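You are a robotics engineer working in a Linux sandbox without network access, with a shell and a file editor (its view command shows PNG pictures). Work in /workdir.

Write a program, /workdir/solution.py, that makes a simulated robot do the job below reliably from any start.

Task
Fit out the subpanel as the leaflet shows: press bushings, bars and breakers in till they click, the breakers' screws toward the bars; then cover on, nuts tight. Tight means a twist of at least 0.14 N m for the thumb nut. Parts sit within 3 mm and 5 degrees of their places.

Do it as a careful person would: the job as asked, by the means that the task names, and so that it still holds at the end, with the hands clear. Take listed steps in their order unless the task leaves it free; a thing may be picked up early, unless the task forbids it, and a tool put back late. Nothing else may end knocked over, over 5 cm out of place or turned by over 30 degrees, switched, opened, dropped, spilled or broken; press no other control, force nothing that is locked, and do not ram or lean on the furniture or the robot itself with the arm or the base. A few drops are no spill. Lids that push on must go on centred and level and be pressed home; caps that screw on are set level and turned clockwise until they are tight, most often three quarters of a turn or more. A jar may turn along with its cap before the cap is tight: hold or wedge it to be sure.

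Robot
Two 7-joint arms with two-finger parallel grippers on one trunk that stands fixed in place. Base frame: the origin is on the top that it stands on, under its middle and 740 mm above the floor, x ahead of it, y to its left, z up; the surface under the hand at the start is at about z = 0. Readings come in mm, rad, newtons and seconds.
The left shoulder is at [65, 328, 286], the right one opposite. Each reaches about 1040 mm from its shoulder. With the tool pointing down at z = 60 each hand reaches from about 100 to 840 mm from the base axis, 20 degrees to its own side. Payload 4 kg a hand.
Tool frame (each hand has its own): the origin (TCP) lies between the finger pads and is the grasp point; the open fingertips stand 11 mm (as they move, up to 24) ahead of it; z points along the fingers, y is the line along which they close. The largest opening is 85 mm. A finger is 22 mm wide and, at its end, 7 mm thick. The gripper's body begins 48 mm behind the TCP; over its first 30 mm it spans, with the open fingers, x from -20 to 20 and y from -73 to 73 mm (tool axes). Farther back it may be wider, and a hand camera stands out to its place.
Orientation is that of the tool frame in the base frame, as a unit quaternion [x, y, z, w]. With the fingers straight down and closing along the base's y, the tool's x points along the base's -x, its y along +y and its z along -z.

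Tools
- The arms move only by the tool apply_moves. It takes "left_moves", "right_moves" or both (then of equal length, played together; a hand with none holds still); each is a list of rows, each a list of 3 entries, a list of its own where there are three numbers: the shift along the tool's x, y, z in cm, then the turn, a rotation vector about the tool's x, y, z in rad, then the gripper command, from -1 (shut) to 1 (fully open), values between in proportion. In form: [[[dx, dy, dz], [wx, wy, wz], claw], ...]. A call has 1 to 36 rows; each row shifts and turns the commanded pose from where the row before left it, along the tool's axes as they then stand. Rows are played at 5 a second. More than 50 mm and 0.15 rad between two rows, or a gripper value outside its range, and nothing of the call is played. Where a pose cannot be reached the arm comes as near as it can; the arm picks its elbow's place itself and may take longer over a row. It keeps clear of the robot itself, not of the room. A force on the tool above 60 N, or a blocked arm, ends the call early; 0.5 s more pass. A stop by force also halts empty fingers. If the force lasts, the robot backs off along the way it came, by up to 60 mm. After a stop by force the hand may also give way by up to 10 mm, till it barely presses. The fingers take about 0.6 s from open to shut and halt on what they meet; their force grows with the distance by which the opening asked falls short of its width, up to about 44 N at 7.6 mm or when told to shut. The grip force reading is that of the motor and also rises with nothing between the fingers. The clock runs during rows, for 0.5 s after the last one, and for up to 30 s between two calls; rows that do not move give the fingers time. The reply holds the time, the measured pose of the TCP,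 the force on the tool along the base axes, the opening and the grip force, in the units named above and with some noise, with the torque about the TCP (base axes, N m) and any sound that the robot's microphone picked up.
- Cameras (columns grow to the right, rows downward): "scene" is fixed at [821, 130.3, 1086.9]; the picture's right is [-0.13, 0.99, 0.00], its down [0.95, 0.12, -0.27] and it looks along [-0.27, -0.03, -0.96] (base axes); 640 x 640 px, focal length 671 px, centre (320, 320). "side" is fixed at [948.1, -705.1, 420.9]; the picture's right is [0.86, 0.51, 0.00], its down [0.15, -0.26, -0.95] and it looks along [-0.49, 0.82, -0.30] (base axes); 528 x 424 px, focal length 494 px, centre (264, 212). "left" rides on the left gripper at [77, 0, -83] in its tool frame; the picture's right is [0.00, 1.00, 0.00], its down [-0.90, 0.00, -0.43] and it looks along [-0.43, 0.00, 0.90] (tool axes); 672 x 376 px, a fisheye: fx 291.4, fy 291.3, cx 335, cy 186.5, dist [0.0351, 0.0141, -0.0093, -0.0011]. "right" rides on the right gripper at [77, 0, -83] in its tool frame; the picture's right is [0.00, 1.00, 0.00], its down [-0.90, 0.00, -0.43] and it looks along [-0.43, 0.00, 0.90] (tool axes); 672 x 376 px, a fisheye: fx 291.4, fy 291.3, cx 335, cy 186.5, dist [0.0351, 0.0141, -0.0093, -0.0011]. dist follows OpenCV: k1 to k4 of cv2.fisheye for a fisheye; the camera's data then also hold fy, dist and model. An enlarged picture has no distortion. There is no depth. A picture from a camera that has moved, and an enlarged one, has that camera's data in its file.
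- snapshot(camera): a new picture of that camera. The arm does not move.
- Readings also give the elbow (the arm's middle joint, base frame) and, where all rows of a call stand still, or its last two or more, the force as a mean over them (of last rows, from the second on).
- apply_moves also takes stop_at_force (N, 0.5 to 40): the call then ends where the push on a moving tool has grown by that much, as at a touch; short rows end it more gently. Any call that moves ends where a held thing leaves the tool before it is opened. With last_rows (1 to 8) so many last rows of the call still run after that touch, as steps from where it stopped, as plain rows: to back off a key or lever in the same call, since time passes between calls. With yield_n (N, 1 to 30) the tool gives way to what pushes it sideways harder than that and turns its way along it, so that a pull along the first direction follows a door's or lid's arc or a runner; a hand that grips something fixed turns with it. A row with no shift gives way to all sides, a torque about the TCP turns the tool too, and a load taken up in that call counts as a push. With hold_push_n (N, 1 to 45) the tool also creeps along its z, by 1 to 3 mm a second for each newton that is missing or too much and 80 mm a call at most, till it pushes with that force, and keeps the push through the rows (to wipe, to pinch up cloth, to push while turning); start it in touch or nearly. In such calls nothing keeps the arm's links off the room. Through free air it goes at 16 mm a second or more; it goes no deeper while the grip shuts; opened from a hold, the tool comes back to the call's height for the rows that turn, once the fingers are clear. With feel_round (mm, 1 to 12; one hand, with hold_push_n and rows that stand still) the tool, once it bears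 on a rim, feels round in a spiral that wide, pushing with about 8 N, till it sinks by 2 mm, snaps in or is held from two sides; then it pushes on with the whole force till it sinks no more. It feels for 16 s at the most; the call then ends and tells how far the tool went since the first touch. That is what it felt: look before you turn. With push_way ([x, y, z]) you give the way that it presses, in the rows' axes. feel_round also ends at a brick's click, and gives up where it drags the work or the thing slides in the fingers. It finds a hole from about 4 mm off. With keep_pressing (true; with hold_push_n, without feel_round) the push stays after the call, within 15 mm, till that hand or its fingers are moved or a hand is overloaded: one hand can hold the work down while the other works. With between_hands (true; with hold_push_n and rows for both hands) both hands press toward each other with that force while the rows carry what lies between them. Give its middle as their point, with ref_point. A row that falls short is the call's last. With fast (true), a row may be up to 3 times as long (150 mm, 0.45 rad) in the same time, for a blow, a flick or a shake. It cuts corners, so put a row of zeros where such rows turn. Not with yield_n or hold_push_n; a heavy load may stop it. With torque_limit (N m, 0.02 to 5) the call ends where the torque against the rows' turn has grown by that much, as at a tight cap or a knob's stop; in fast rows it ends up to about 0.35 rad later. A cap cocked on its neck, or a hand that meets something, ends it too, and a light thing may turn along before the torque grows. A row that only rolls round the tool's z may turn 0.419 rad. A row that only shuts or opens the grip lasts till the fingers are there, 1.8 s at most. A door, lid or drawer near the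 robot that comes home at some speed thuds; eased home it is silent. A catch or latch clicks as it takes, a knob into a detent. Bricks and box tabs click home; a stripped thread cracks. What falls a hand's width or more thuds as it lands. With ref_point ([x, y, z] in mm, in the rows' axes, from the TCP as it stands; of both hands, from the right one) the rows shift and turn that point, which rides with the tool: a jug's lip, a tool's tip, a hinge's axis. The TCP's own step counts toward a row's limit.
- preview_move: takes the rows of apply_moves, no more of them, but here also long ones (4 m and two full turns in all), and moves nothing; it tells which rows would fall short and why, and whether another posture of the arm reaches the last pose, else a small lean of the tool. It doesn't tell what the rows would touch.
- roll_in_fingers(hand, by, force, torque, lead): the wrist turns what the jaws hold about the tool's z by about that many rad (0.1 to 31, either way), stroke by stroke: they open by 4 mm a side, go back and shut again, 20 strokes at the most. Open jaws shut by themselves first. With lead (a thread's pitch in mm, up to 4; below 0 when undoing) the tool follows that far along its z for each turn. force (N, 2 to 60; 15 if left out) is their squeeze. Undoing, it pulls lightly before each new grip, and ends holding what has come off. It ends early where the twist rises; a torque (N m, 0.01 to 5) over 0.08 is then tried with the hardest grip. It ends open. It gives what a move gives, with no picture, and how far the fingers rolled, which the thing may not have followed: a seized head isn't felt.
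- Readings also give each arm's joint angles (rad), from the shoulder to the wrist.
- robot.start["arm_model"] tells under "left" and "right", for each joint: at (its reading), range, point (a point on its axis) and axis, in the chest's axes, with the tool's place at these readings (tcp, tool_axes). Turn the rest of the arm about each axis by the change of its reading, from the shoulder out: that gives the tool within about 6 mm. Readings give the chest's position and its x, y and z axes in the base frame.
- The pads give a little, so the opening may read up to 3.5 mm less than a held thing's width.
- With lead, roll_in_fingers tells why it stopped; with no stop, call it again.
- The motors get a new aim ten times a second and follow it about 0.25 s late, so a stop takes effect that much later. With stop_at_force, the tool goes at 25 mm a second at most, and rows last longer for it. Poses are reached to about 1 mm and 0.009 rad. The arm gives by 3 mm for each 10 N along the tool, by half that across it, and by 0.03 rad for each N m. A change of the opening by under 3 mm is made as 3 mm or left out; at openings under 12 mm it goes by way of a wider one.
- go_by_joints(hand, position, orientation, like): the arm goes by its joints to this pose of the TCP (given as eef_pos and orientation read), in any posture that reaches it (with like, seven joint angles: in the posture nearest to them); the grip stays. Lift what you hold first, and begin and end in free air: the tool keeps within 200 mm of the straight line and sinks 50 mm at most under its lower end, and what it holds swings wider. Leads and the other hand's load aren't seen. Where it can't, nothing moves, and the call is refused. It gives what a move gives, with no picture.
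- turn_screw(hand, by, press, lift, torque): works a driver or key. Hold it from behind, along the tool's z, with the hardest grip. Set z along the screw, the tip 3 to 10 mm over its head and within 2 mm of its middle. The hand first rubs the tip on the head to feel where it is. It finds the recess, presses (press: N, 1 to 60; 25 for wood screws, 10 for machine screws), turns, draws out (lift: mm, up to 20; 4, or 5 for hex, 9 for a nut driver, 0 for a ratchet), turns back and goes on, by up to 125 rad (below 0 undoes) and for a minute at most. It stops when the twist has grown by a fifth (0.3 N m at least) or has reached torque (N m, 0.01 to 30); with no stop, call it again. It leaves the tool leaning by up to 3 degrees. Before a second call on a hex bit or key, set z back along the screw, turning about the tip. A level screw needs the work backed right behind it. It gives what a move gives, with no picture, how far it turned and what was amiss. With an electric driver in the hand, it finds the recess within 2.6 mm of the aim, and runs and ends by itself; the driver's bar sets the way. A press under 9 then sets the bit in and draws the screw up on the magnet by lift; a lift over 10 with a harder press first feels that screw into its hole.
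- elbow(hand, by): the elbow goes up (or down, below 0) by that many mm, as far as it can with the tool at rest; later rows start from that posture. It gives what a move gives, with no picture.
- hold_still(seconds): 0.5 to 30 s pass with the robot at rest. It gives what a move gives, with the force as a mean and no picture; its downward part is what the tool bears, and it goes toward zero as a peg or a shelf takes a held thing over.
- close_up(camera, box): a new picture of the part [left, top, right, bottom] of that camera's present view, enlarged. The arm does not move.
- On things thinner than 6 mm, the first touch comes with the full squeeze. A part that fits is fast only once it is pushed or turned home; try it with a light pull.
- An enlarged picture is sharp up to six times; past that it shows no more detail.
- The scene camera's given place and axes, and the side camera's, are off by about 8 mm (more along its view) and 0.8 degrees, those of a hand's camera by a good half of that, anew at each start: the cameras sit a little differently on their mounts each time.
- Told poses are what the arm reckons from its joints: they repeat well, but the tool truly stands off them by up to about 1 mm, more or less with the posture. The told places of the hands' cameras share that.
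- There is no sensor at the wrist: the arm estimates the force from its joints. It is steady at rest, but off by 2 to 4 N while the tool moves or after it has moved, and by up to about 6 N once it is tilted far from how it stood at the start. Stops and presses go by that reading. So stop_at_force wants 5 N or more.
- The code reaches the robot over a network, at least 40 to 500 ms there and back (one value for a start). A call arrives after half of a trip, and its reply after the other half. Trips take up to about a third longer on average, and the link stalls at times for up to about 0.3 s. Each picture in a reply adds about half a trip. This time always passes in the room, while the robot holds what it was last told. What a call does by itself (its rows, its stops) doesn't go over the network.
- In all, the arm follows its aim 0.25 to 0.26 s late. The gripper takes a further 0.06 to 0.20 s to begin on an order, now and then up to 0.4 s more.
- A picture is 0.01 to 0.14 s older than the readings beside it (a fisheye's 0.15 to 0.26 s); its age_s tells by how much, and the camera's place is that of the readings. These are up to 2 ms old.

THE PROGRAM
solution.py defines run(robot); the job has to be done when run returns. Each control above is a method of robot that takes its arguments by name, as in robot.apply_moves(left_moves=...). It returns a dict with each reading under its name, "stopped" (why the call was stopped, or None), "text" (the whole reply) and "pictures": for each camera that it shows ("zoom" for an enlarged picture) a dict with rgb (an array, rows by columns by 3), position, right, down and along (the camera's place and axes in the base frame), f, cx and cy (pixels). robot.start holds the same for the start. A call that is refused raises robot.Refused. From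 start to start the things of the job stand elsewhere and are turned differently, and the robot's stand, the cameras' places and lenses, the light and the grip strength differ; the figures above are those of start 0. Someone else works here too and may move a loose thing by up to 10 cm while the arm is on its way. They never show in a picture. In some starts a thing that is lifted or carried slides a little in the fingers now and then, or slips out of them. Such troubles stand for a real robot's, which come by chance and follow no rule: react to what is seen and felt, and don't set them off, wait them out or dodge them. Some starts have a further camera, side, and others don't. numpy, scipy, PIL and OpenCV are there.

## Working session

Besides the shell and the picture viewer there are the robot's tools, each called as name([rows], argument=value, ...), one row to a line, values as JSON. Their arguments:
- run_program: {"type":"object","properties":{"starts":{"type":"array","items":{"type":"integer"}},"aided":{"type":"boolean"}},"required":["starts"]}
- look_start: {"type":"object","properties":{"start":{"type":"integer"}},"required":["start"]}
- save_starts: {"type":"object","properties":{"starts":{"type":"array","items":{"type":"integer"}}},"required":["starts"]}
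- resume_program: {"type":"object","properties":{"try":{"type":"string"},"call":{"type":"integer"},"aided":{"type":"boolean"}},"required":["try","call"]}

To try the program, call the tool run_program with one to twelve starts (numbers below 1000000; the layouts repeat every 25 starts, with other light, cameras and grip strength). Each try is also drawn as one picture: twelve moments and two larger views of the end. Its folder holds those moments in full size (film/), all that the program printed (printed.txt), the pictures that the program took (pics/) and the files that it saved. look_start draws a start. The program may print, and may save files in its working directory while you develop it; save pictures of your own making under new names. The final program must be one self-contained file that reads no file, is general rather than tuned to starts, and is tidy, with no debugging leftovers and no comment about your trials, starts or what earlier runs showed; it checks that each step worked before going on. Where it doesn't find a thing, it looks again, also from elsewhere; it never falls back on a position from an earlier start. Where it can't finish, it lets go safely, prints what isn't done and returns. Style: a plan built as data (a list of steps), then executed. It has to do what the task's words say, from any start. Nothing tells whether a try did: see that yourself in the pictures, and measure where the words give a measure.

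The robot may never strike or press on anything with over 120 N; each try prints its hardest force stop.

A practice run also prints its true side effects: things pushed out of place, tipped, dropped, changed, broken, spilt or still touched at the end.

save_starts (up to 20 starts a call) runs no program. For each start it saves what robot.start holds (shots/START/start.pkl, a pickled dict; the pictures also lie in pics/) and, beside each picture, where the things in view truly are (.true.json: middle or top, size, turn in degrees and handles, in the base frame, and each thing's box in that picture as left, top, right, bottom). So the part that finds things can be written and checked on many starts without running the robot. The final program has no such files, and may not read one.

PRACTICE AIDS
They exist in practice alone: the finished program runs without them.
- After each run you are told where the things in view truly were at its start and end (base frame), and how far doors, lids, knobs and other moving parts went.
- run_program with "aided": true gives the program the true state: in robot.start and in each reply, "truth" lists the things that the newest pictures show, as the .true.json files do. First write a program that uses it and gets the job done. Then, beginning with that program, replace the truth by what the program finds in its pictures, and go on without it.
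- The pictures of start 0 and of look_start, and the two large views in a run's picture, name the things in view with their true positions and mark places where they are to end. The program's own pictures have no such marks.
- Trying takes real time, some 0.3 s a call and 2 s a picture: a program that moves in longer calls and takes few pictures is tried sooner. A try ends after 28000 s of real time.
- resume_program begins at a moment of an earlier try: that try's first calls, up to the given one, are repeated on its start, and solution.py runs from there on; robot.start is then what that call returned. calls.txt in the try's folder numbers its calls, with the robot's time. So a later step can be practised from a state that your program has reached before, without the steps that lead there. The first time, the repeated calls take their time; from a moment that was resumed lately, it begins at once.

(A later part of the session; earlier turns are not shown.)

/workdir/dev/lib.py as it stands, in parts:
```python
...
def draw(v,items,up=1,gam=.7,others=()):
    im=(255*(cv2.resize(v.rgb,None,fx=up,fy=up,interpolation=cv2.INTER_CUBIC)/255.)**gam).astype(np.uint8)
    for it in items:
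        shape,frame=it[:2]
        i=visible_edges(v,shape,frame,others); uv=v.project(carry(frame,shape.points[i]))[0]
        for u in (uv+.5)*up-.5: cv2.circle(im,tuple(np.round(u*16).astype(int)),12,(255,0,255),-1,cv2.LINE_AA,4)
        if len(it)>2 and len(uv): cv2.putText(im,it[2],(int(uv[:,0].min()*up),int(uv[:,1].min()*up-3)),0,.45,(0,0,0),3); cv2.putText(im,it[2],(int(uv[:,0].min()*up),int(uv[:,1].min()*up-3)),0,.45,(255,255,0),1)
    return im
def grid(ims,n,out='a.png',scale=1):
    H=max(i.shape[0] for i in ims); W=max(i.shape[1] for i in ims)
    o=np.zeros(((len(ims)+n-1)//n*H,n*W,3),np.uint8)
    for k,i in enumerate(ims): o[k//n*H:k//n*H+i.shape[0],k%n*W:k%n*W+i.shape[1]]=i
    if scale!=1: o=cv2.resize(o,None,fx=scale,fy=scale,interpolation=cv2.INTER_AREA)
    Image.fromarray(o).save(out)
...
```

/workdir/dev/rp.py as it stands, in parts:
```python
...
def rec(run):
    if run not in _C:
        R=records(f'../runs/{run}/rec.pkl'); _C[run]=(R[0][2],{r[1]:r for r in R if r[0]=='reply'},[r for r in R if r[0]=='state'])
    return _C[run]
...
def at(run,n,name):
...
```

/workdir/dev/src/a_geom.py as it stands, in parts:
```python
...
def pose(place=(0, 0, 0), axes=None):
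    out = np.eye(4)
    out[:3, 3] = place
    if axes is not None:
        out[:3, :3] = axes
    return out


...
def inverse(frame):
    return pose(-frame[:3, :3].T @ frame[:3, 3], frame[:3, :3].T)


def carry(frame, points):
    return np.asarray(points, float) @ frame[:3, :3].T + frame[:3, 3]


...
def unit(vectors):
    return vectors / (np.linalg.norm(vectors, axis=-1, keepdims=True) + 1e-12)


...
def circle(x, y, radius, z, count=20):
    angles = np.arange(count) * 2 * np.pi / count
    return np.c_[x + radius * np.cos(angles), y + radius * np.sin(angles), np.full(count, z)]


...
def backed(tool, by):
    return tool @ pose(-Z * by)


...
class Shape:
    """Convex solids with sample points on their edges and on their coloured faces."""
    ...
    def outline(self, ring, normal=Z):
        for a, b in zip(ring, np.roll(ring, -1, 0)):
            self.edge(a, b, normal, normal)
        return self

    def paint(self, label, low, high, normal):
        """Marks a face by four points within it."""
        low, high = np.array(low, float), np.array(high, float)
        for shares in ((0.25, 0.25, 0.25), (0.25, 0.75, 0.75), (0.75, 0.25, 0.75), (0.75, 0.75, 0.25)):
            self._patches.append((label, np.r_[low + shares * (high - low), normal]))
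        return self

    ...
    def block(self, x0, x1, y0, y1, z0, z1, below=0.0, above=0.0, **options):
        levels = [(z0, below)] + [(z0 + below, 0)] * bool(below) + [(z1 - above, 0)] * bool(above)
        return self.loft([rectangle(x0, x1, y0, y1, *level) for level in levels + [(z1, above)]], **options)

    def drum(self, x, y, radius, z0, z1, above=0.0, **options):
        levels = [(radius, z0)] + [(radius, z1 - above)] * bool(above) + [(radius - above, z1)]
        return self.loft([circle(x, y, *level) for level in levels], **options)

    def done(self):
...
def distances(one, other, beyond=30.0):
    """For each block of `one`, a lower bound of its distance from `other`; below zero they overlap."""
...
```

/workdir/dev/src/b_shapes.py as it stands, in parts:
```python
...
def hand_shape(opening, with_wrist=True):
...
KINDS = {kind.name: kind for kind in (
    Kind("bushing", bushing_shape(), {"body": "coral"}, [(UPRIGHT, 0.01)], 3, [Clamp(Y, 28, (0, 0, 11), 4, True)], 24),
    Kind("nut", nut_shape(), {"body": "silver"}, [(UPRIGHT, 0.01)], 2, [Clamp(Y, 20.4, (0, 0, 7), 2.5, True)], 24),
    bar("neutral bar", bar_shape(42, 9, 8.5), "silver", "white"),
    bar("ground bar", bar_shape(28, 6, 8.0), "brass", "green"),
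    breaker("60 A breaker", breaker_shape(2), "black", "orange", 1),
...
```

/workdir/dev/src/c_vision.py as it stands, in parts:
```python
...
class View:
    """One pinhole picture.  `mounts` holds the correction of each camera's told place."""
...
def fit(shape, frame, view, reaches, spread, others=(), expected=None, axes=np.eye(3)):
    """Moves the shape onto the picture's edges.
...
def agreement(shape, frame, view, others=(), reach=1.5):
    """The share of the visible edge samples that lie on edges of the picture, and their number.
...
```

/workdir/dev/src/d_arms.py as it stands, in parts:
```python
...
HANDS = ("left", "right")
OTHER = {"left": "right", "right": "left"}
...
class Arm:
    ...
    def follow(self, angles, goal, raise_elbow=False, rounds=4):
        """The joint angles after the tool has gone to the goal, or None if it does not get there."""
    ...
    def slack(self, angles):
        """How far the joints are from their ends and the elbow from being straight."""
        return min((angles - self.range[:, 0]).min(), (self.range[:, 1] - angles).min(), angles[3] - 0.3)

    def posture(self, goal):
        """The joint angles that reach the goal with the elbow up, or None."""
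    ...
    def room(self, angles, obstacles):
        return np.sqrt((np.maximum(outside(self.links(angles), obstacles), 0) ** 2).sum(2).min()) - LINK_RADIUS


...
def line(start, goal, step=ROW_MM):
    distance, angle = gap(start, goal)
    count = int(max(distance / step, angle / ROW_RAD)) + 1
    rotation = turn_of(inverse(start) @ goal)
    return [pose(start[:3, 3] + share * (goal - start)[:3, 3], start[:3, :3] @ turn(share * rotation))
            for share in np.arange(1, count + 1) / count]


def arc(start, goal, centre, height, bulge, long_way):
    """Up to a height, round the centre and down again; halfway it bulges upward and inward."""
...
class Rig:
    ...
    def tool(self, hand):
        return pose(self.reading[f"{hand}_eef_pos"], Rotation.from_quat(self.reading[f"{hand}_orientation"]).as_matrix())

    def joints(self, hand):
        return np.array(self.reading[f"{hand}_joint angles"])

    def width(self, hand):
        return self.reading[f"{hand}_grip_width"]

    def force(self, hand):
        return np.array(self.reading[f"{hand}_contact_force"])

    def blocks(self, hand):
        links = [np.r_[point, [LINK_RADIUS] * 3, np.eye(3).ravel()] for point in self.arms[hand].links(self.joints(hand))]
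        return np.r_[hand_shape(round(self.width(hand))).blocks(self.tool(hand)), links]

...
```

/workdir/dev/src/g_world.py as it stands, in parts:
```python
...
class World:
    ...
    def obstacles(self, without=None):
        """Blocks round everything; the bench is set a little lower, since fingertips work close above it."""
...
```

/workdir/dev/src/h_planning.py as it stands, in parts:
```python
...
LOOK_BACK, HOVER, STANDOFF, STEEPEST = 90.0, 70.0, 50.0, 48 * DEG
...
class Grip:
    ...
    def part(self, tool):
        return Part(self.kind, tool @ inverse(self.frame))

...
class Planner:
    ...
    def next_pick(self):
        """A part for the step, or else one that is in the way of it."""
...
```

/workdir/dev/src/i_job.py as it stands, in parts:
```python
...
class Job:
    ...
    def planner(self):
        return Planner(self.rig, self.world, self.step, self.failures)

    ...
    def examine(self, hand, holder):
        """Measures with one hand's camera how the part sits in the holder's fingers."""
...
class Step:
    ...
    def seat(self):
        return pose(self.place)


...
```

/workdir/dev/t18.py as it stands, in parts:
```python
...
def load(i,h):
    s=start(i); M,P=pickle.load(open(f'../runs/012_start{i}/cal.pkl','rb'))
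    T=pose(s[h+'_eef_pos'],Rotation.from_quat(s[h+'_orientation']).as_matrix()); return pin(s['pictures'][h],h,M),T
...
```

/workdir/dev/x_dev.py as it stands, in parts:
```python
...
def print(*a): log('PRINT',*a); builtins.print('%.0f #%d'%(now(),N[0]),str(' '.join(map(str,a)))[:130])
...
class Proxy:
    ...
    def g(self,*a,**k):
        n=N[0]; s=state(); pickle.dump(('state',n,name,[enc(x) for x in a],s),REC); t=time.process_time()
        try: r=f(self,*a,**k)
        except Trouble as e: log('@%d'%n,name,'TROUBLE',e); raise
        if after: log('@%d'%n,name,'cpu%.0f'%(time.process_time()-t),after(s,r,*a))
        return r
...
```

```bash
cd /workdir; sed -n '/#91 184/,/=== bushing 3/p' runs/020_start1/log.txt | cut -c1-260 | head -24; for s in 0 1 4 5 6 7; do echo "start $s"; awk '/^===/{printf "\n%s %s %s:", $2,$3,$6} /lower cpu/{printf " L%s",$4} /hold_push_n/{match($0,/hold_push_n.: [0-9]+/); printf " p%s",substr($0,RSTART+14,RLENGTH-14)} /snap/{printf "*"} /in_place/{printf " in_place(%s)",$4} /TROUBLE/{printf " T"} END{print ""}' runs/020_start$s/log.txt | tr '\n' '|' ; echo; done
```

```text
  #91 184 l apply n4 {'hold_push_n': 32} [376.2 -69.8  46. ] F [ 0.8 -0.2  0.7] w 26.4 stopped in row 4 (left hand): the force on the tool passed its limit at 60 N (the readings are from after the stop); the commanded pose is now the measured one
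  #92 185 l apply n1  [376.6 -69.9  45.1] F [-0.8  0.8  1.1] w 33.9 
@91 let_go cpu0 off [-1.  -0.1 
  #93 186 l apply n3  [377.1 -70.  115.5] F [ 1.1 -0.4 -1.5] w 33.9 
@93 in_place cpu0 True [-0.7 -0.6  2.1] [0.2 0.  0.2]
  #95 188 l apply n1  [377.2 -70.  114.6] F [ 0.7 -0.1 -2.1] w 0.0 
  #96 189 l apply n2  [376.5 -67.9  69.7] F [0.4 0.3 0.1] w 0.0 
  #97 191 l apply n8 {'stop_at_force': 7} [376.4 -67.6  57.3] F [-0.2  0.7  2.1] w 0.0 stopped in row 7 (left hand): the force on the tool changed by as much as was asked; the commanded pose now lies on the row's line, as far along as the tool got
  #98 193 l apply n4 {'hold_push_n': 30} [376.7 -68.   56.9] F [-4.8  7.9 30. ] w 0.0 
  #99 194 l apply n4 {'hold_push_n': 45} [376.6 -68.   55.8] F [-7.3 11.9 45.4] w 0.0 heard: snap
  #100 196 l apply n5  [375.1 -67.6 118.3] F [ 0.1 -0.3 -0.4] w 0.0 
=== bushing 3 at 196 s, #100, real 420
start 0
|bushing 1 s,:|bushing 1 s,: L3.2 p15 p25*|bushing 2 s,: L3.5 p15*|bushing 3 s,:* L1.0|neutral bar s,: L2.7 p15*|ground bar s,: L2.5 p15 p25*|60 A slot: L0.2 p15 p25 p35*|20 A slot: L-0.1 p15*|15 A slot: L-0.7 p15*|15 A slot: L1.2 p15*|30 A slot: L0.3 p15 p25*|20 A slot: L-1.0 p15 p25 p35*|15 A slot: L1.8 p15*|cover at #464,: L11.2 L11.1 L-1.7 p10 in_place(True)|
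start 1
|bushing 1 s,:* L2.1|bushing 2 s,: L2.7 p15 p25 p32 in_place(True) p30 p45*|bushing 3 s,: L1.6 p15 p25*|neutral bar s,: L2.5 p15 p25*|ground bar s,: L2.7 p15*|60 A slot: L-0.7 p15 p25 p35 p45*|20 A slot: L-0.6 p15 p25*|15 A slot: L0.0 p15 p25*|15 A slot: L0.5 p15 p25*|30 A slot: L-0.2 p15 p25*|20 A slot:|20 A slot:|20 A slot:|20 A slot:|20 A slot:|20 A slot:|20 A slot: L-0.3 L0.0 p15 p25 p35*|15 A slot: L-1.3 p15 p25*|cover at #523,: L-1.4 p10 in_place(True)|
start 4
|bushing 1 s,: L2.9 p15*|bushing 2 s,: L2.6 p15 p25*|bushing 3 s,: L6.7 L6.4 L7.2 L6.0 L5.6 L5.9 L7.1 L5.8 L5.3 L6.8 L7.3 L6.2 L4.2 L6.0 L7.2 L7.2 L5.7 L4.1 p15 p25*|neutral bar s,: L2.5 p15 p25 p35*|ground bar s,: L3.1 p15 p25 p35*|60 A slot: L-0.2 p15 p25 p35 p45*|20 A slot: L-0.5 p15 p25*|15 A slot: L-0.3 p15 p25*|15 A slot: L-0.3 p15*|30 A slot: L-0.4 p15 p25*|20 A slot: L-0.3 p15 p25*|15 A slot: L-1.6 L-0.8 p15 p25*|cover at #594,: L-0.2 p10 in_place(True)|
start 5
|bushing 1 s,: L6.5 L8.1 L4.2 L7.4 L4.3 L7.7 L4.4 L4.3* L3.7|bushing 2 s,: L3.2 p15 p25 p32*|bushing 3 s,:|bushing 3 s,: L5.9 L7.3 L3.3 p15 p25 p32*|neutral bar s,: L1.6 p15 p25*|ground bar s,: L0.6 L2.3 p15 p25*|60 A slot: T|60 A slot:|60 A slot: L2.6 p15*|20 A slot: L2.7 p15 p25*|15 A slot: L0.0 p15 p25 p35*|15 A slot: L-0.7 p15 p25 p35*|30 A slot: L0.2 p15 p25 p35*|20 A slot:|20 A slot: L0.2 p15 p25 p35*|15 A slot: L-0.2 p15 p25 p35*|cover at #648,: L-1.4 p10 in_place(True)|
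start 6
|bushing 1 s,: T|bushing 1 s,: L2.1 p15*|bushing 2 s,: L1.2 p15 p25 p32*|bushing 3 s,: T|bushing 3 s,: T|bushing 3 s,: T|bushing 3 s,: T|bushing 3 s,: T|bushing 3 s,: T|bushing 3 s,: T|bushing 3 s,: T|
start 7
|bushing 1 s,: L6.0 L5.9 L6.3 L6.1 L3.0 p15*|bushing 2 s,: L3.4 p15 p25*|bushing 3 s,: L3.0 p15 p25 p32*|neutral bar s,: L1.8 p15 p25 p35*|ground bar s,: L2.4 p15 p25 p35*|60 A slot: L-0.2 p15 p25 p35*|20 A slot:|20 A slot:|20 A slot: L0.1 p15 p25 p35*|15 A slot: L-0.9 p15 p25 p35*|15 A slot: L-1.1 p15 p25*|30 A slot: L4.0 L3.9 L3.7 L4.0 L4.4 L1.8 p15 p25 p35*|20 A slot:|20 A slot: L-0.5 p15 p25*|15 A slot: L-0.1 p15 p25 p35*|cover at #512,: L12.1 L12.2 L0.7 p10 in_place(True)|
```

```bash
cd /workdir/dev; cat lib.py; cat > t22.py <<'E'
from rp import *
st,R,S=rec('020_start6')
for n in (43,61):
    x=R[n][3]; print(R[n][2]); print(x.get('truth')[:3] if x.get('truth') else x.keys())
print(R[49][3]['text'][:1500])
E
OMP_NUM_THREADS=1 python t22.py | cut -c1-1500
```

```text
import glob,pickle,json,sys,time,os
from PIL import Image
for _f in sorted(glob.glob('/workdir/dev/src/*.py')): exec(compile(open(_f).read(),_f,'exec'))
np.set_printoptions(precision=2,suppress=True,linewidth=170)
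def start(i): return pickle.load(open(f'/workdir/shots/{i}/start.pkl','rb'))
def truth(i):
    th={}
    for f in sorted(glob.glob(f'/workdir/shots/{i}/pics/*.true.json')):
        for t in json.load(open(f))['things']:
            th.setdefault((t['name'],tuple(t['centre'])),dict(t,cams=[]))['cams'].append(f.split('_')[-1].split('.')[0])
    return list(th.values())
def true_panel(i):
    c=[t for t in truth(i) if 'cover' in t['name']][0]
    for yaw in (c['yaw']-90,c['yaw']+90):
        if 0<yaw%360<180: return pose(c['centre'],turn(Z*yaw*DEG))@pose([252,20,-22])
def draw(v,items,up=1,gam=.7,others=()):
    im=(255*(cv2.resize(v.rgb,None,fx=up,fy=up,interpolation=cv2.INTER_CUBIC)/255.)**gam).astype(np.uint8)
    for it in items:
        shape,frame=it[:2]
        i=visible_edges(v,shape,frame,others); uv=v.project(carry(frame,shape.points[i]))[0]
        for u in (uv+.5)*up-.5: cv2.circle(im,tuple(np.round(u*16).astype(int)),12,(255,0,255),-1,cv2.LINE_AA,4)
        if len(it)>2 and len(uv): cv2.putText(im,it[2],(int(uv[:,0].min()*up),int(uv[:,1].min()*up-3)),0,.45,(0,0,0),3); cv2.putText(im,it[2],(int(uv[:,0].min()*up),int(uv[:,1].min()*up-3)),0,.45,(255,255,0),1)
    return im
def grid(ims,n,out='a.png',scale=1):
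    H=max(i.shape[0] for i in ims); W=max(i.shape[1] for i in ims)
    o=np.zeros(((len(ims)+n-1)//n*H,n*W,3),np.uint8)
    for k,i in enumerate(ims): o[k//n*H:k//n*H+i.shape[0],k%n*W:k%n*W+i.shape[1]]=i
    if scale!=1: o=cv2.resize(o,None,fx=scale,fy=scale,interpolation=cv2.INTER_AREA)
    Image.fromarray(o).save(out)
def records(f):
    out=[]
    with open(f,'rb') as h:
        while True:
            try: d=pickle.load(h)
            except EOFError: break
            out+=d if isinstance(d,list) else [d]
    return out
def view_of(d,mounts):
    p=dict(d['pic'])
    if 'jpg' in p: p['rgb']=cv2.imdecode(p['jpg'],1)
    return View(d['cam'],p,mounts,[(hand_shape(round(w),h!=d['cam']),d[h],2.) for h,w in zip(HANDS,d['w'])])
close_up
[{'name': 'subpanel cover', 'centre': [455.0, -202.0, 36.0], 'size': [250.0, 200.0, 20.0], 'yaw': 180.0, 'tilt': 0, 'foot_top_z': [26.0, 46.0]}, {'name': 'cable bushing', 'centre': [610.0, -50.0, 22.0], 'size': [28.0, 28.0, 16.0], 'yaw': 90.0, 'tilt': 0, 'foot_top_z': [14.0, 30.0]}, {'name': 'cable bushing', 'centre': [610.0, 10.0, 22.0], 'size': [28.0, 28.0, 16.0], 'yaw': 90.0, 'tilt': 0, 'foot_top_z': [14.0, 30.0]}]
close_up
[{'name': 'subpanel cover', 'centre': [455.0, -202.0, 36.0], 'size': [250.0, 200.0, 20.0], 'yaw': 180.0, 'tilt': 0, 'foot_top_z': [26.0, 46.0]}, {'name': 'cable bushing', 'centre': [385.0, -54.0, 34.0], 'size': [28.0, 28.0, 16.0], 'yaw': -133.0, 'tilt': 153, 'foot_top_z': [18.0, 51.0]}, {'name': 'cable bushing', 'centre': [610.0, 10.0, 22.0], 'size': [28.0, 28.0, 16.0], 'yaw': 90.0, 'tilt': 0, 'foot_top_z': [14.0, 30.0]}]
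time_s: 123.4
left_eef_pos: [243.2, 720.0, 350.0]
left_orientation: [0.845, 0.535, -0.001, 0.0]
left_contact_force: [0.5, -2.0, -0.4]
left_ft_torque: [0.46, 0.06, -0.05]
left_grip_width: 85.2
left_finger_force: 0.0
left_joint angles: [-0.969, 0.284, 0.232, 1.388, -0.065, 1.48, 0.068]
left_elbow: [122.9, 432.0, 688.8]
right_eef_pos: [374.5, -29.2, 141.8]
right_orientation: [0.999, -0.037, -0.001, 0.002]
right_contact_force: [-1.2, -1.0, 2.1]
right_ft_torque: [0.04, -0.09, -0.03]
right_grip_width: 0.0
right_finger_force: 31.3
right_joint angles: [0.873, 0.49, 0.159, 1.796, -0.096, 0.867, -0.744]
right_elbow: [191.9, -181.0, 656.1]
right joints allow a turn about the tool's z of: [3.316, -4.887]
chest position: [-0.1, 0.1, 285.8]
chest axes: [[1.0, 0.0, 0.0], [0.0, 1.0, 0.0], [0.0, 0.0, 1.0]]
heard: thud
stopped in row 13 (right hand): the held thing left the tool; the commanded pose is now the measured one
```

```bash
cd /workdir/dev; cat > t22.py <<'E'
from rp import *
def why(j,hand,goal,opening):
    rig=j.rig; arm=rig.arms[hand]; start=rig.tool(hand); obstacles=np.r_[j.world.obstacles(), rig.blocks(OTHER[hand])]
    body=hand_shape(round(opening)).blocks
    needed = min(25.0, distances(np.r_[body(start), body(goal)], obstacles).min() - 2); print('needed',needed,'posture',arm.posture(goal),'now',rig.joints(hand))
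    for options in product((0, 190, 260, 350), (0, 90), (False, True)):
        frames=arc(start,goal,arm.shoulder,*options); angles=rig.joints(hand)
        d=[distances(body(frame), obstacles).min() for before, after in zip([start] + frames, frames) for frame in line(before, after, 25)]
        res='ok'
        for k,(before, frame) in enumerate(zip([start] + frames, frames)):
            after = arm.follow(angles, frame)
            if after is None or arm.slack(after) < 0.04 or abs(after[2] * np.sin(after[1])) > 0.5:
                angles = arm.follow(angles, before, True, 14)
                after = None if angles is None else arm.follow(angles, frame)
            if after is None: res=('none',k); break
            if arm.slack(after) < 0.03: res=('slack',k,after); break
            if arm.room(after, obstacles) < 0: res=('room',k,arm.room(after, obstacles)); break
            angles=after
        print(options,len(frames),'%.1f@%d/%d'%(min(d),np.argmin(d),len(d)),res)
j=at('020_start1',381,'next_pick'); j.rig.aims={h:j.rig.tool(h) for h in HANDS}; m=j.planner().next_pick(); print(m.hand,m.tool)
why(j,m.hand,backed(m.tool,LOOK_BACK),m.opening)
j.rig.reading=rec('020_start1')[1][383][3]; why(j,m.hand,backed(m.tool,LOOK_BACK),m.opening)
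j=at('020_start7',276,'next_pick'); m=j.planner().next_pick(); print(m.hand,m.tool)
why(j,m.hand,backed(m.tool,LOOK_BACK),m.opening); print(j.rig.arms['right'].range)
E
OMP_NUM_THREADS=1 python t22.py | cut -c1-200
```

```text
right [[ -0.2   1.    0.2 206.5]
 [  0.8   0.1   0.5 297. ]
 [  0.5   0.2  -0.8  32.4]
 [  0.    0.    0.    1. ]]
needed 22.44588066135779 posture [ 1.4  0.6 -0.   1.9  1.1  0.  -0.8] now [-0.8  0.3  0.5  1.4 -0.1  1.5  0.1]
(0, 0, False) 34 24.4@67/68 ('room', 33, np.float64(-4.651241975807281))
(0, 0, True) 34 24.4@67/68 ('slack', 21, array([ 0.3,  0.5,  0. ,  1.7, -0.4,  0.8, -3.4]))
(0, 90, False) 37 24.4@73/74 ('room', 36, np.float64(-4.0528570513872495))
(0, 90, True) 37 24.4@73/74 ('slack', 21, array([ 0.1,  0.3, -0. ,  1.6, -0.3,  1.1, -3.2]))
(190, 0, False) 36 21.3@69/72 ('room', 35, np.float64(-3.2800697583830356))
(190, 0, True) 36 21.3@69/72 ('slack', 20, array([ 0.2,  0.4,  0. ,  1.5, -0.4,  1. , -3.3]))
(190, 90, False) 38 21.3@73/76 ('room', 37, np.float64(-2.2838159336584525))
(190, 90, True) 38 21.3@73/76 ('slack', 20, array([ 0.1,  0.3, -0. ,  1.4, -0.3,  1.3, -3.2]))
(260, 0, False) 38 11.8@68/76 ('room', 37, np.float64(-1.7236922249548101))
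(260, 0, True) 38 11.8@68/76 ('slack', 20, array([ 0.2,  0.4,  0. ,  1.4, -0.3,  1.1, -3.4]))
(260, 90, False) 40 11.8@72/80 ('room', 39, np.float64(-1.0376297483066708))
(260, 90, True) 40 11.8@72/80 ('slack', 20, array([ 0.1,  0.3, -0. ,  1.3, -0.3,  1.4, -3.2]))
(350, 0, False) 40 11.8@72/80 ('room', 39, np.float64(-0.6746363827811521))
(350, 0, True) 40 11.8@72/80 ('slack', 19, array([ 0.1,  0.4,  0. ,  1.3, -0.3,  1.3, -3.2]))
(350, 90, False) 41 11.8@74/82 ('room', 40, np.float64(-0.18215997262192474))
(350, 90, True) 41 11.8@74/82 ('slack', 19, array([ 0.1,  0.3, -0. ,  1.1, -0.3,  1.6, -3.2]))
needed 19.630152536882292 posture [ 1.4  0.6 -0.   1.9  1.1  0.  -0.8] now [ 1.3  0.3 -0.1  1.5  0.1  0.8  0.3]
(0, 0, False) 7 11.6@2/14 ('room', 6, np.float64(-3.6013745852343106))
(0, 0, True) 45 4.7@39/45 ('room', 5, np.float64(-0.8495374873283907))
(0, 90, False) 15 7.6@7/20 ('room', 14, np.float64(-4.0139609211863885))
(0, 90, True) 45 -4.9@17/45 ('room', 7, np.float64(-1.0037142944451176))
(190, 0, False) 7 11.6@2/14 ('room', 6, np.float64(-3.585272212459131))
(190, 0, True) 47 4.7@39/49 ('room', 5, np.float64(-0.31452146180898666))
(190, 90, False) 15 7.6@6/21 ('room', 14, np.float64(-3.5086277969128687))
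(190, 90, True) 47 -4.9@17/49 ('room', 7, np.float64(-0.8816309016175268))
(260, 0, False) 7 11.7@2/14 ('room', 6, np.float64(-3.579932149227915))
(260, 0, True) 49 4.7@39/53 ('room', 6, np.float64(-1.3429044064905469))
(260, 90, False) 16 7.6@5/23 ('room', 15, np.float64(-3.567738556077259))
(260, 90, True) 49 -4.9@17/53 ('room', 7, np.float64(-0.7790135723672265))
(350, 0, False) 7 11.8@6/14 ('room', 6, np.float64(-3.6468317220727187))
(350, 0, True) 51 4.7@39/57 ('room', 6, np.float64(-0.657187419947789))
(350, 90, False) 16 7.6@6/26 ('room', 15, np.float64(-3.6427130828495677))
(350, 90, True) 51 -4.9@17/57 ('room', 7, np.float64(-0.6575607965645389))
right [[  1.   -0.    0.3 334.4]
 [ -0.   -1.   -0.  294. ]
 [  0.3   0.   -1.   34.4]
 [  0.    0.    0.    1. ]]
needed 25.0 posture [ 1.3  1.   0.   0.9  0.3  1.2 -1.4] now [-0.6  0.3  0.8  1.4 -0.2  1.5  0.2]
(0, 0, False) 36 28.6@71/72 ('room', 34, np.float64(-3.8405664792815557))
(0, 0, True) 37 28.6@73/74 ('slack', 15, array([-0.1,  0.5,  0. ,  1.4, -0. ,  1.1, -3.2]))
(0, 90, False) 39 28.6@77/78 ('room', 38, np.float64(-8.274483692730854))
(0, 90, True) 39 28.6@77/78 ('slack', 15, array([-0.2,  0.3,  0. ,  1.3, -0. ,  1.4, -3. ]))
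(190, 0, False) 38 15.8@71/76 ('room', 35, np.float64(-12.313542350418686))
(190, 0, True) 39 15.8@73/78 ('slack', 15, array([-0.1,  0.5,  0. ,  1.3, -0. ,  1.2, -3.2]))
(190, 90, False) 40 15.8@75/80 ('room', 37, np.float64(-1.7924168889319958))
(190, 90, True) 40 15.8@75/80 ('slack', 15, array([-0.1,  0.3,  0. ,  1.2, -0. ,  1.4, -3.1]))
(260, 0, False) 40 14.0@71/80 ('room', 35, np.float64(-3.450442366606552))
(260, 0, True) 41 14.0@73/82 ('slack', 15, array([-0.1,  0.5,  0. ,  1.2, -0. ,  1.3, -3.2]))
(260, 90, False) 42 14.0@75/84 ('room', 39, np.float64(-1.6367086313009196))
(260, 90, True) 42 14.0@75/84 ('slack', 15, array([-0.1,  0.3,  0. ,  1.2, -0. ,  1.5, -3.1]))
(350, 0, False) 42 14.0@73/84 ('slack', 34, array([ 1.2,  1. ,  0. ,  0.1,  0.2,  1.9, -1.2]))
(350, 0, True) 43 14.0@75/86 ('slack', 15, array([-0.1,  0.5,  0. ,  1.1, -0. ,  1.4, -3.2]))
(350, 90, False) 43 14.0@75/86 ('slack', 35, array([ 1.2,  1. ,  0. ,  0.1,  0.2,  2. , -1.2]))
(350, 90, True) 43 14.0@75/86 ('slack', 15, array([-0.1,  0.4,  0. ,  1. , -0. ,  1.7, -3.2]))
[[-3.1  3.1]
 [-2.2  2.2]
 [-3.1  3.1]
 [ 0.   2.5]
 [-3.1  3.1]
 [-2.   2. ]
 [-3.1  3.1]]
```

```bash
cd /workdir/dev; cat > t23.py <<'E'
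from rp import *
import collections
rows=collections.defaultdict(list)
for run in sys.argv[1:]:
    st,R,S=rec(run); last={}
    for r in S:
        _,n,name,args,s=r
        if name=='lower' and s['held']: last=s
        if name=='let_go' and s['step'] and s['held']:
            j=at(run,n,'let_go'); h=j.args[0]; g=j.held[h]
            if not g.measured and g.kind is not j.step.kind: continue
            t=j.rig.tool(h); p=g.part(t).frame; seat=j.world.panel@j.step.seat
            e=p[:3,3]-seat[:3,3]
            if np.abs(e).max()>8: continue
            cam=unit(t[:3,0]*[1,1,0]); side=np.cross(Z,cam)
            rows[g.kind.name.split()[-1]].append((run[4:],h[0],np.array([e@cam,e@side,e[2]]),j.rig.force(h)))
for k,v in rows.items():
    E=np.array([r[2] for r in v]); print(k,len(v),'mean',E.mean(0),'sd',E.std(0))
    if k!='breaker' or 1: print('   ',' '.join('%s%s%s'%(r[0][5:],r[1],r[2]) for r in v))
E
OMP_NUM_THREADS=1 python t23.py 020_start{0,1,4,5,6,7}
```

```text
bushing 17 mean [ 1.2 -0.1  1.4] sd [0.7 0.4 1. ]
    0r[ 1.5 -0.2  1.9] 0l[ 1.3 -0.1  2.6] 0r[ 1.2 -0.6  1. ] 1l[ 1.8 -0.8  2.1] 1l[ 0.1 -1.   0.9] 1r[ 1.3 -0.   0.3] 4l[ 1.  -0.5  1.6] 4l[ 1.  -0.4  1.4] 4r[2.8 0.4 0.8] 5r[0.8 0.3 3.7] 5r[0.3 0.4 1. ] 5r[1.1 0.3 1.7] 6l[ 0.3 -0.   1.2] 6l[ 0.2  0.4 -0.9] 7r[ 1.2 -0.   1.3] 7l[ 2.2 -0.5  2.1] 7r[1.7 0.1 1.3]
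bar 10 mean [ 0.8 -0.1  0.4] sd [0.8 0.3 1.3]
    0l[1.3 0.3 1.4] 0r[ 0.8 -0.3  0.7] 1r[0.6 0.5 1. ] 1l[ 1.3 -0.1  1.5] 4r[ 1.1 -0.5  1. ] 4r[ 2.5 -0.7 -3.4] 5r[ 0.3 -0.3  0.4] 5l[ 0.1 -0.1  0.5] 7l[-0.3  0.   0.3] 7r[ 0.6 -0.2  0.7]
breaker 35 mean [-0.6 -0.  -1.7] sd [0.6 0.4 0.5]
    0l[-0.6 -0.3 -1.3] 0r[-0.9  0.3 -1.2] 0l[-1.2 -0.3 -2. ] 0l[-1.2  0.  -1.7] 0l[-0.8  0.1 -1.3] 0r[-0.6  0.  -2.1] 0l[-0.4 -0.  -1.3] 1r[-1.2  0.8 -2.3] 1r[-0.2 -0.2 -1.9] 1r[ 0.2  0.5 -1.3] 1r[-1.1  0.4 -2. ] 1r[-1.   0.5 -1.4] 1r[-0.6  0.1 -1.5] 1r[-0.6 -0.1 -2.5] 4l[-2.4 -1.5 -2.1] 4r[-0.6  0.4 -1.9] 4r[-0.9  0.3 -2.1] 4r[-0.6  0.4 -1.7] 4l[-0.8 -0.7 -1.9] 4r[-0.2  0.6 -1.6] 4r[-0.7  0.4 -1.8] 5r[-0.7 -0.  -1.6] 5r[-0.6 -0.5 -0.9] 5l[-0.7 -0.3 -1.4] 5r[-0.8 -0.2 -2.2] 5r[-0.1 -0.  -1.2] 5r[-0.1 -0.1 -1.4] 5r[ 0.8 -0.2 -2.1] 7l[-0.7 -0.3 -1.6] 7l[-0.8 -0.8 -1.1] 7l[-0.4 -0.6 -2.1] 7l[-1.1  0.1 -2.3] 7l[ 1.2 -0.4  0.2] 7r[-0.7  0.2 -1.9] 7l[-0.8 -0.  -1.5]
cover 5 mean [-0.6  0.3 -1. ] sd [1.4 0.5 0.7]
    0r[-2.1 -0.1 -1.9] 1r[ 0.1  0.  -1.1] 4r[0.8 0.5 0.1] 5l[ 0.7  1.1 -1.2] 7r[-2.3 -0.  -0.6]
```

```bash
cd /workdir/dev; cat > t24.py <<'E'
from rp import *
import collections
data=collections.defaultdict(list)
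for run in sys.argv[1:]:
    st,R,S=rec(run); ex=None
    for r in S:
        _,n,name,args,s=r
        if name=='examine' and args[0]==args[1]: ex=n
        if name=='let_go' and s['step'] and s['held'] and ex:
            j=at(run,n,'let_go'); h=j.args[0]; g=j.held[h]
            t=j.rig.tool(h); p=g.part(t).frame; seat=j.world.panel@j.step.seat
            if np.abs(p[:3,3]-seat[:3,3]).max()>8: continue
            true=inverse(t)@pose(seat[:3,3],p[:3,:3])
            k=at(run,ex,'examine'); pre=k.held[h]; k.examine(h,h); v=k.views[-1]; t=k.rig.tool(h)
            data[g.kind.name].append(dict(run=run,n=ex,h=h,pic=dict(rgb=v.rgb,f=v.focal,cx=v.centre[0]+.5,cy=v.centre[1]+.5,position=v.told[:3,3],right=v.told[:3,0],down=v.told[:3,1],along=v.told[:3,2]),mounts=dict(v.mounts),
               screens=[(k.rig.width(x),x!=h,k.rig.tool(x)) for x in HANDS],tool=t,true=t@true,pre=pre.part(t).frame,seen=k.held[h].part(t).frame,width=g.width)); ex=None
pickle.dump(dict(data),open('inhand.pkl','wb')); print({k:len(v) for k,v in data.items()})
E
OMP_NUM_THREADS=1 python t24.py 020_start{0,1,4,5,6,7}
cat > t25.py <<'E'
from lib import *
D=pickle.load(open('inhand.pkl','rb'))
def V(d): return View(d['h'],d['pic'],d['mounts'],[(hand_shape(round(w),o),t,2.) for w,o,t in d['screens']])
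if __name__=='__main__':
  ims=[]
  for k,idx in (('bushing',(0,3,8)),('15 A breaker',(0,)),('30 A breaker',(1,)),('ground bar',(0,))):
    for i in idx:
        d=D[k][i]; v=V(d); im=draw(v,[(KINDS[k].shape,d['seen'])]); ims.append(cv2.resize(im,(480,480)))
  grid(ims,3)
E
OMP_NUM_THREADS=1 python t25.py
```

```text
{'bushing': 17, 'neutral bar': 5, 'ground bar': 5, '60 A breaker': 5, '20 A breaker': 10, '15 A breaker': 15, '30 A breaker': 5, 'cover': 5}
```

View /workdir/dev/a.png

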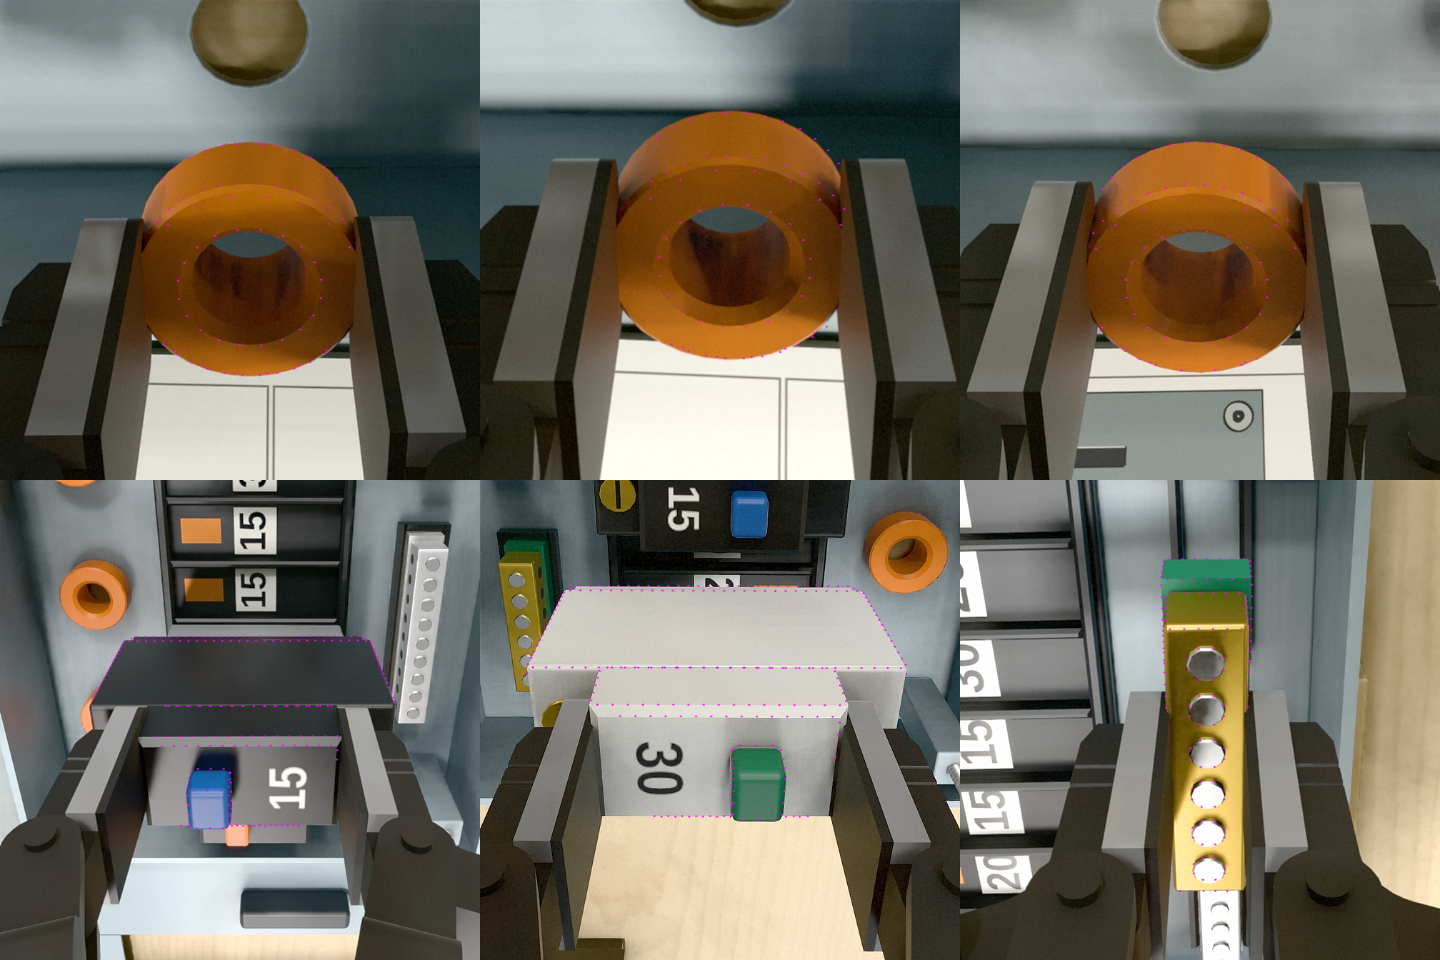

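```bash
cd /workdir/dev; cat > t26.py <<'E'
from t25 import *
def bush(R=14,ct=1.0,rc=8.5,rb=6.7,zb=14.5,z0=6):
    s=Shape().drum(0,0,10.5,0,6).drum(0,0,R,z0,16,above=ct)
    return s.outline(circle(0,0,rc,16)).outline(circle(0,0,rb,16.01+0*zb) if 0 else circle(0,0,rb,zb)).paint("body", (-15.4, -15.4, 16), (15.4, 15.4, 16), Z).done()
def brk(half=12.4,L=36,z0=7,z1=44,N=22,z2=58,ch=1.4,tw=5,t0=2.4,t1=10.8,z3=65.3,cb=0.0,ca=0.0):
    shape=Shape()
    shape.block(1 - half, half - 1, -35, 35, 0, 7, below=1.6).block(-half, half, -L, L, z0, z1)
    shape.block(-half, half, -N, N, z1, z2, above=ch).block(-tw, tw, t0, t1, z2, z3)
    shape.outline(circle(0, -29, 5.2, 44.6, 12))
    return shape.paint("body", (-half, 36, 7), (half, 36, 44), Y).done()
def bush2(R=14,ct=1.0,rc=8.5,rb=6.7,zb=14.5,z0=6):
    s=Shape().drum(0,0,10.5,0,6).drum(0,0,R,z0,16,above=ct).outline(circle(0,0,rc,16)).outline(circle(0,0,rb,zb)).paint("body", (-15.4, -15.4, 16), (15.4, 15.4, 16), Z).done()
    h=s.hides; s.hides=lambda f,e,p,m=0.:h(f,e,p,m)&(np.hypot(*carry(inverse(f),p)[:,:2].T)>7.6); return s
def opt(make,P,ds,steps):
    vs=[V(d) for d in ds]
    def ev(P,show=False):
        s=make(**P); sc=[];E=[]
        for d,v in zip(ds,vs):
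            ax=d['tool'][:3,:3]
            f=fit(s,d['true'],v,(2,1.5,1,0.8,0.8),(2,1,4 if show else .15,.02,.03,.02),axes=ax); sc.append(agreement(s,f,v,(),.6)[0]); E.append(ax.T@(f-d['true'])[:3,3])
        if show: print('score %.3f'%np.mean(sc),np.mean(E,0),np.std(E,0),P)
        return np.mean(sc)
    ev(P,1)
    for st in steps:
        for k in P:
            c=[P[k]+st*i for i in(-1,0,1)]; P[k]=round(c[int(np.argmax([ev({**P,k:x}) for x in c]))],2)
        ev(P,1)
if sys.argv[1]=='a': opt(bush2,dict(R=14,ct=1.0,rc=8.5,rb=6.7,zb=14.5,z0=6),D['bushing'],(.4,.3,.2,.1))
else: opt(brk,dict(half=12.4,L=36,z0=7,z1=44,N=22,z2=58,ch=1.4,tw=5,t0=2.4,t1=10.8,z3=65.3),(D['15 A breaker']+D['20 A breaker']+D['30 A breaker'])[::2],(.4,.3,.2,.1))
E
export OMP_NUM_THREADS=1; python t26.py a > o1.txt & python t26.py b; wait; cat o1.txt
```

```text
score 0.689 [-0.62 -0.1   1.61] [0.31 0.32 0.32] {'half': 12.4, 'L': 36, 'z0': 7, 'z1': 44, 'N': 22, 'z2': 58, 'ch': 1.4, 'tw': 5, 't0': 2.4, 't1': 10.8, 'z3': 65.3}
score 0.723 [ 0.27 -0.07  0.27] [0.4  0.26 0.32] {'half': 12.0, 'L': 35.6, 'z0': 6.6, 'z1': 43.6, 'N': 22.0, 'z2': 58.0, 'ch': 1.4, 'tw': 5.0, 't0': 2.4, 't1': 10.8, 'z3': 65.3}
score 0.726 [ 0.3  -0.08  0.18] [0.38 0.28 0.29] {'half': 12.0, 'L': 35.6, 'z0': 6.3, 'z1': 43.6, 'N': 21.7, 'z2': 58.0, 'ch': 1.4, 'tw': 5.0, 't0': 2.4, 't1': 10.8, 'z3': 65.3}
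score 0.731 [ 0.34 -0.08  0.1 ] [0.39 0.32 0.29] {'half': 12.0, 'L': 35.6, 'z0': 6.3, 'z1': 43.6, 'N': 21.9, 'z2': 57.8, 'ch': 1.4, 'tw': 5.0, 't0': 2.2, 't1': 10.6, 'z3': 65.3}
score 0.736 [ 0.38 -0.08 -0.03] [0.37 0.32 0.29] {'half': 12.0, 'L': 35.6, 'z0': 6.3, 'z1': 43.5, 'N': 21.8, 'z2': 57.8, 'ch': 1.5, 'tw': 4.9, 't0': 2.2, 't1': 10.6, 'z3': 65.3}
score 0.626 [ 0.9   0.09 -1.22] [0.54 0.3  0.74] {'R': 14, 'ct': 1.0, 'rc': 8.5, 'rb': 6.7, 'zb': 14.5, 'z0': 6}
score 0.684 [-0.08  0.12  0.06] [0.48 0.34 0.55] {'R': 14.4, 'ct': 1.0, 'rc': 8.5, 'rb': 7.1, 'zb': 14.5, 'z0': 6.0}
score 0.713 [-0.13  0.13  0.38] [0.56 0.33 0.69] {'R': 14.4, 'ct': 0.7, 'rc': 8.5, 'rb': 7.1, 'zb': 14.5, 'z0': 6.0}
score 0.723 [ 0.18  0.1  -0.14] [0.47 0.34 0.55] {'R': 14.2, 'ct': 0.7, 'rc': 8.5, 'rb': 6.9, 'zb': 14.5, 'z0': 5.8}
score 0.727 [0.06 0.1  0.11] [0.48 0.34 0.56] {'R': 14.2, 'ct': 0.6, 'rc': 8.6, 'rb': 7.0, 'zb': 14.4, 'z0': 5.8}
```

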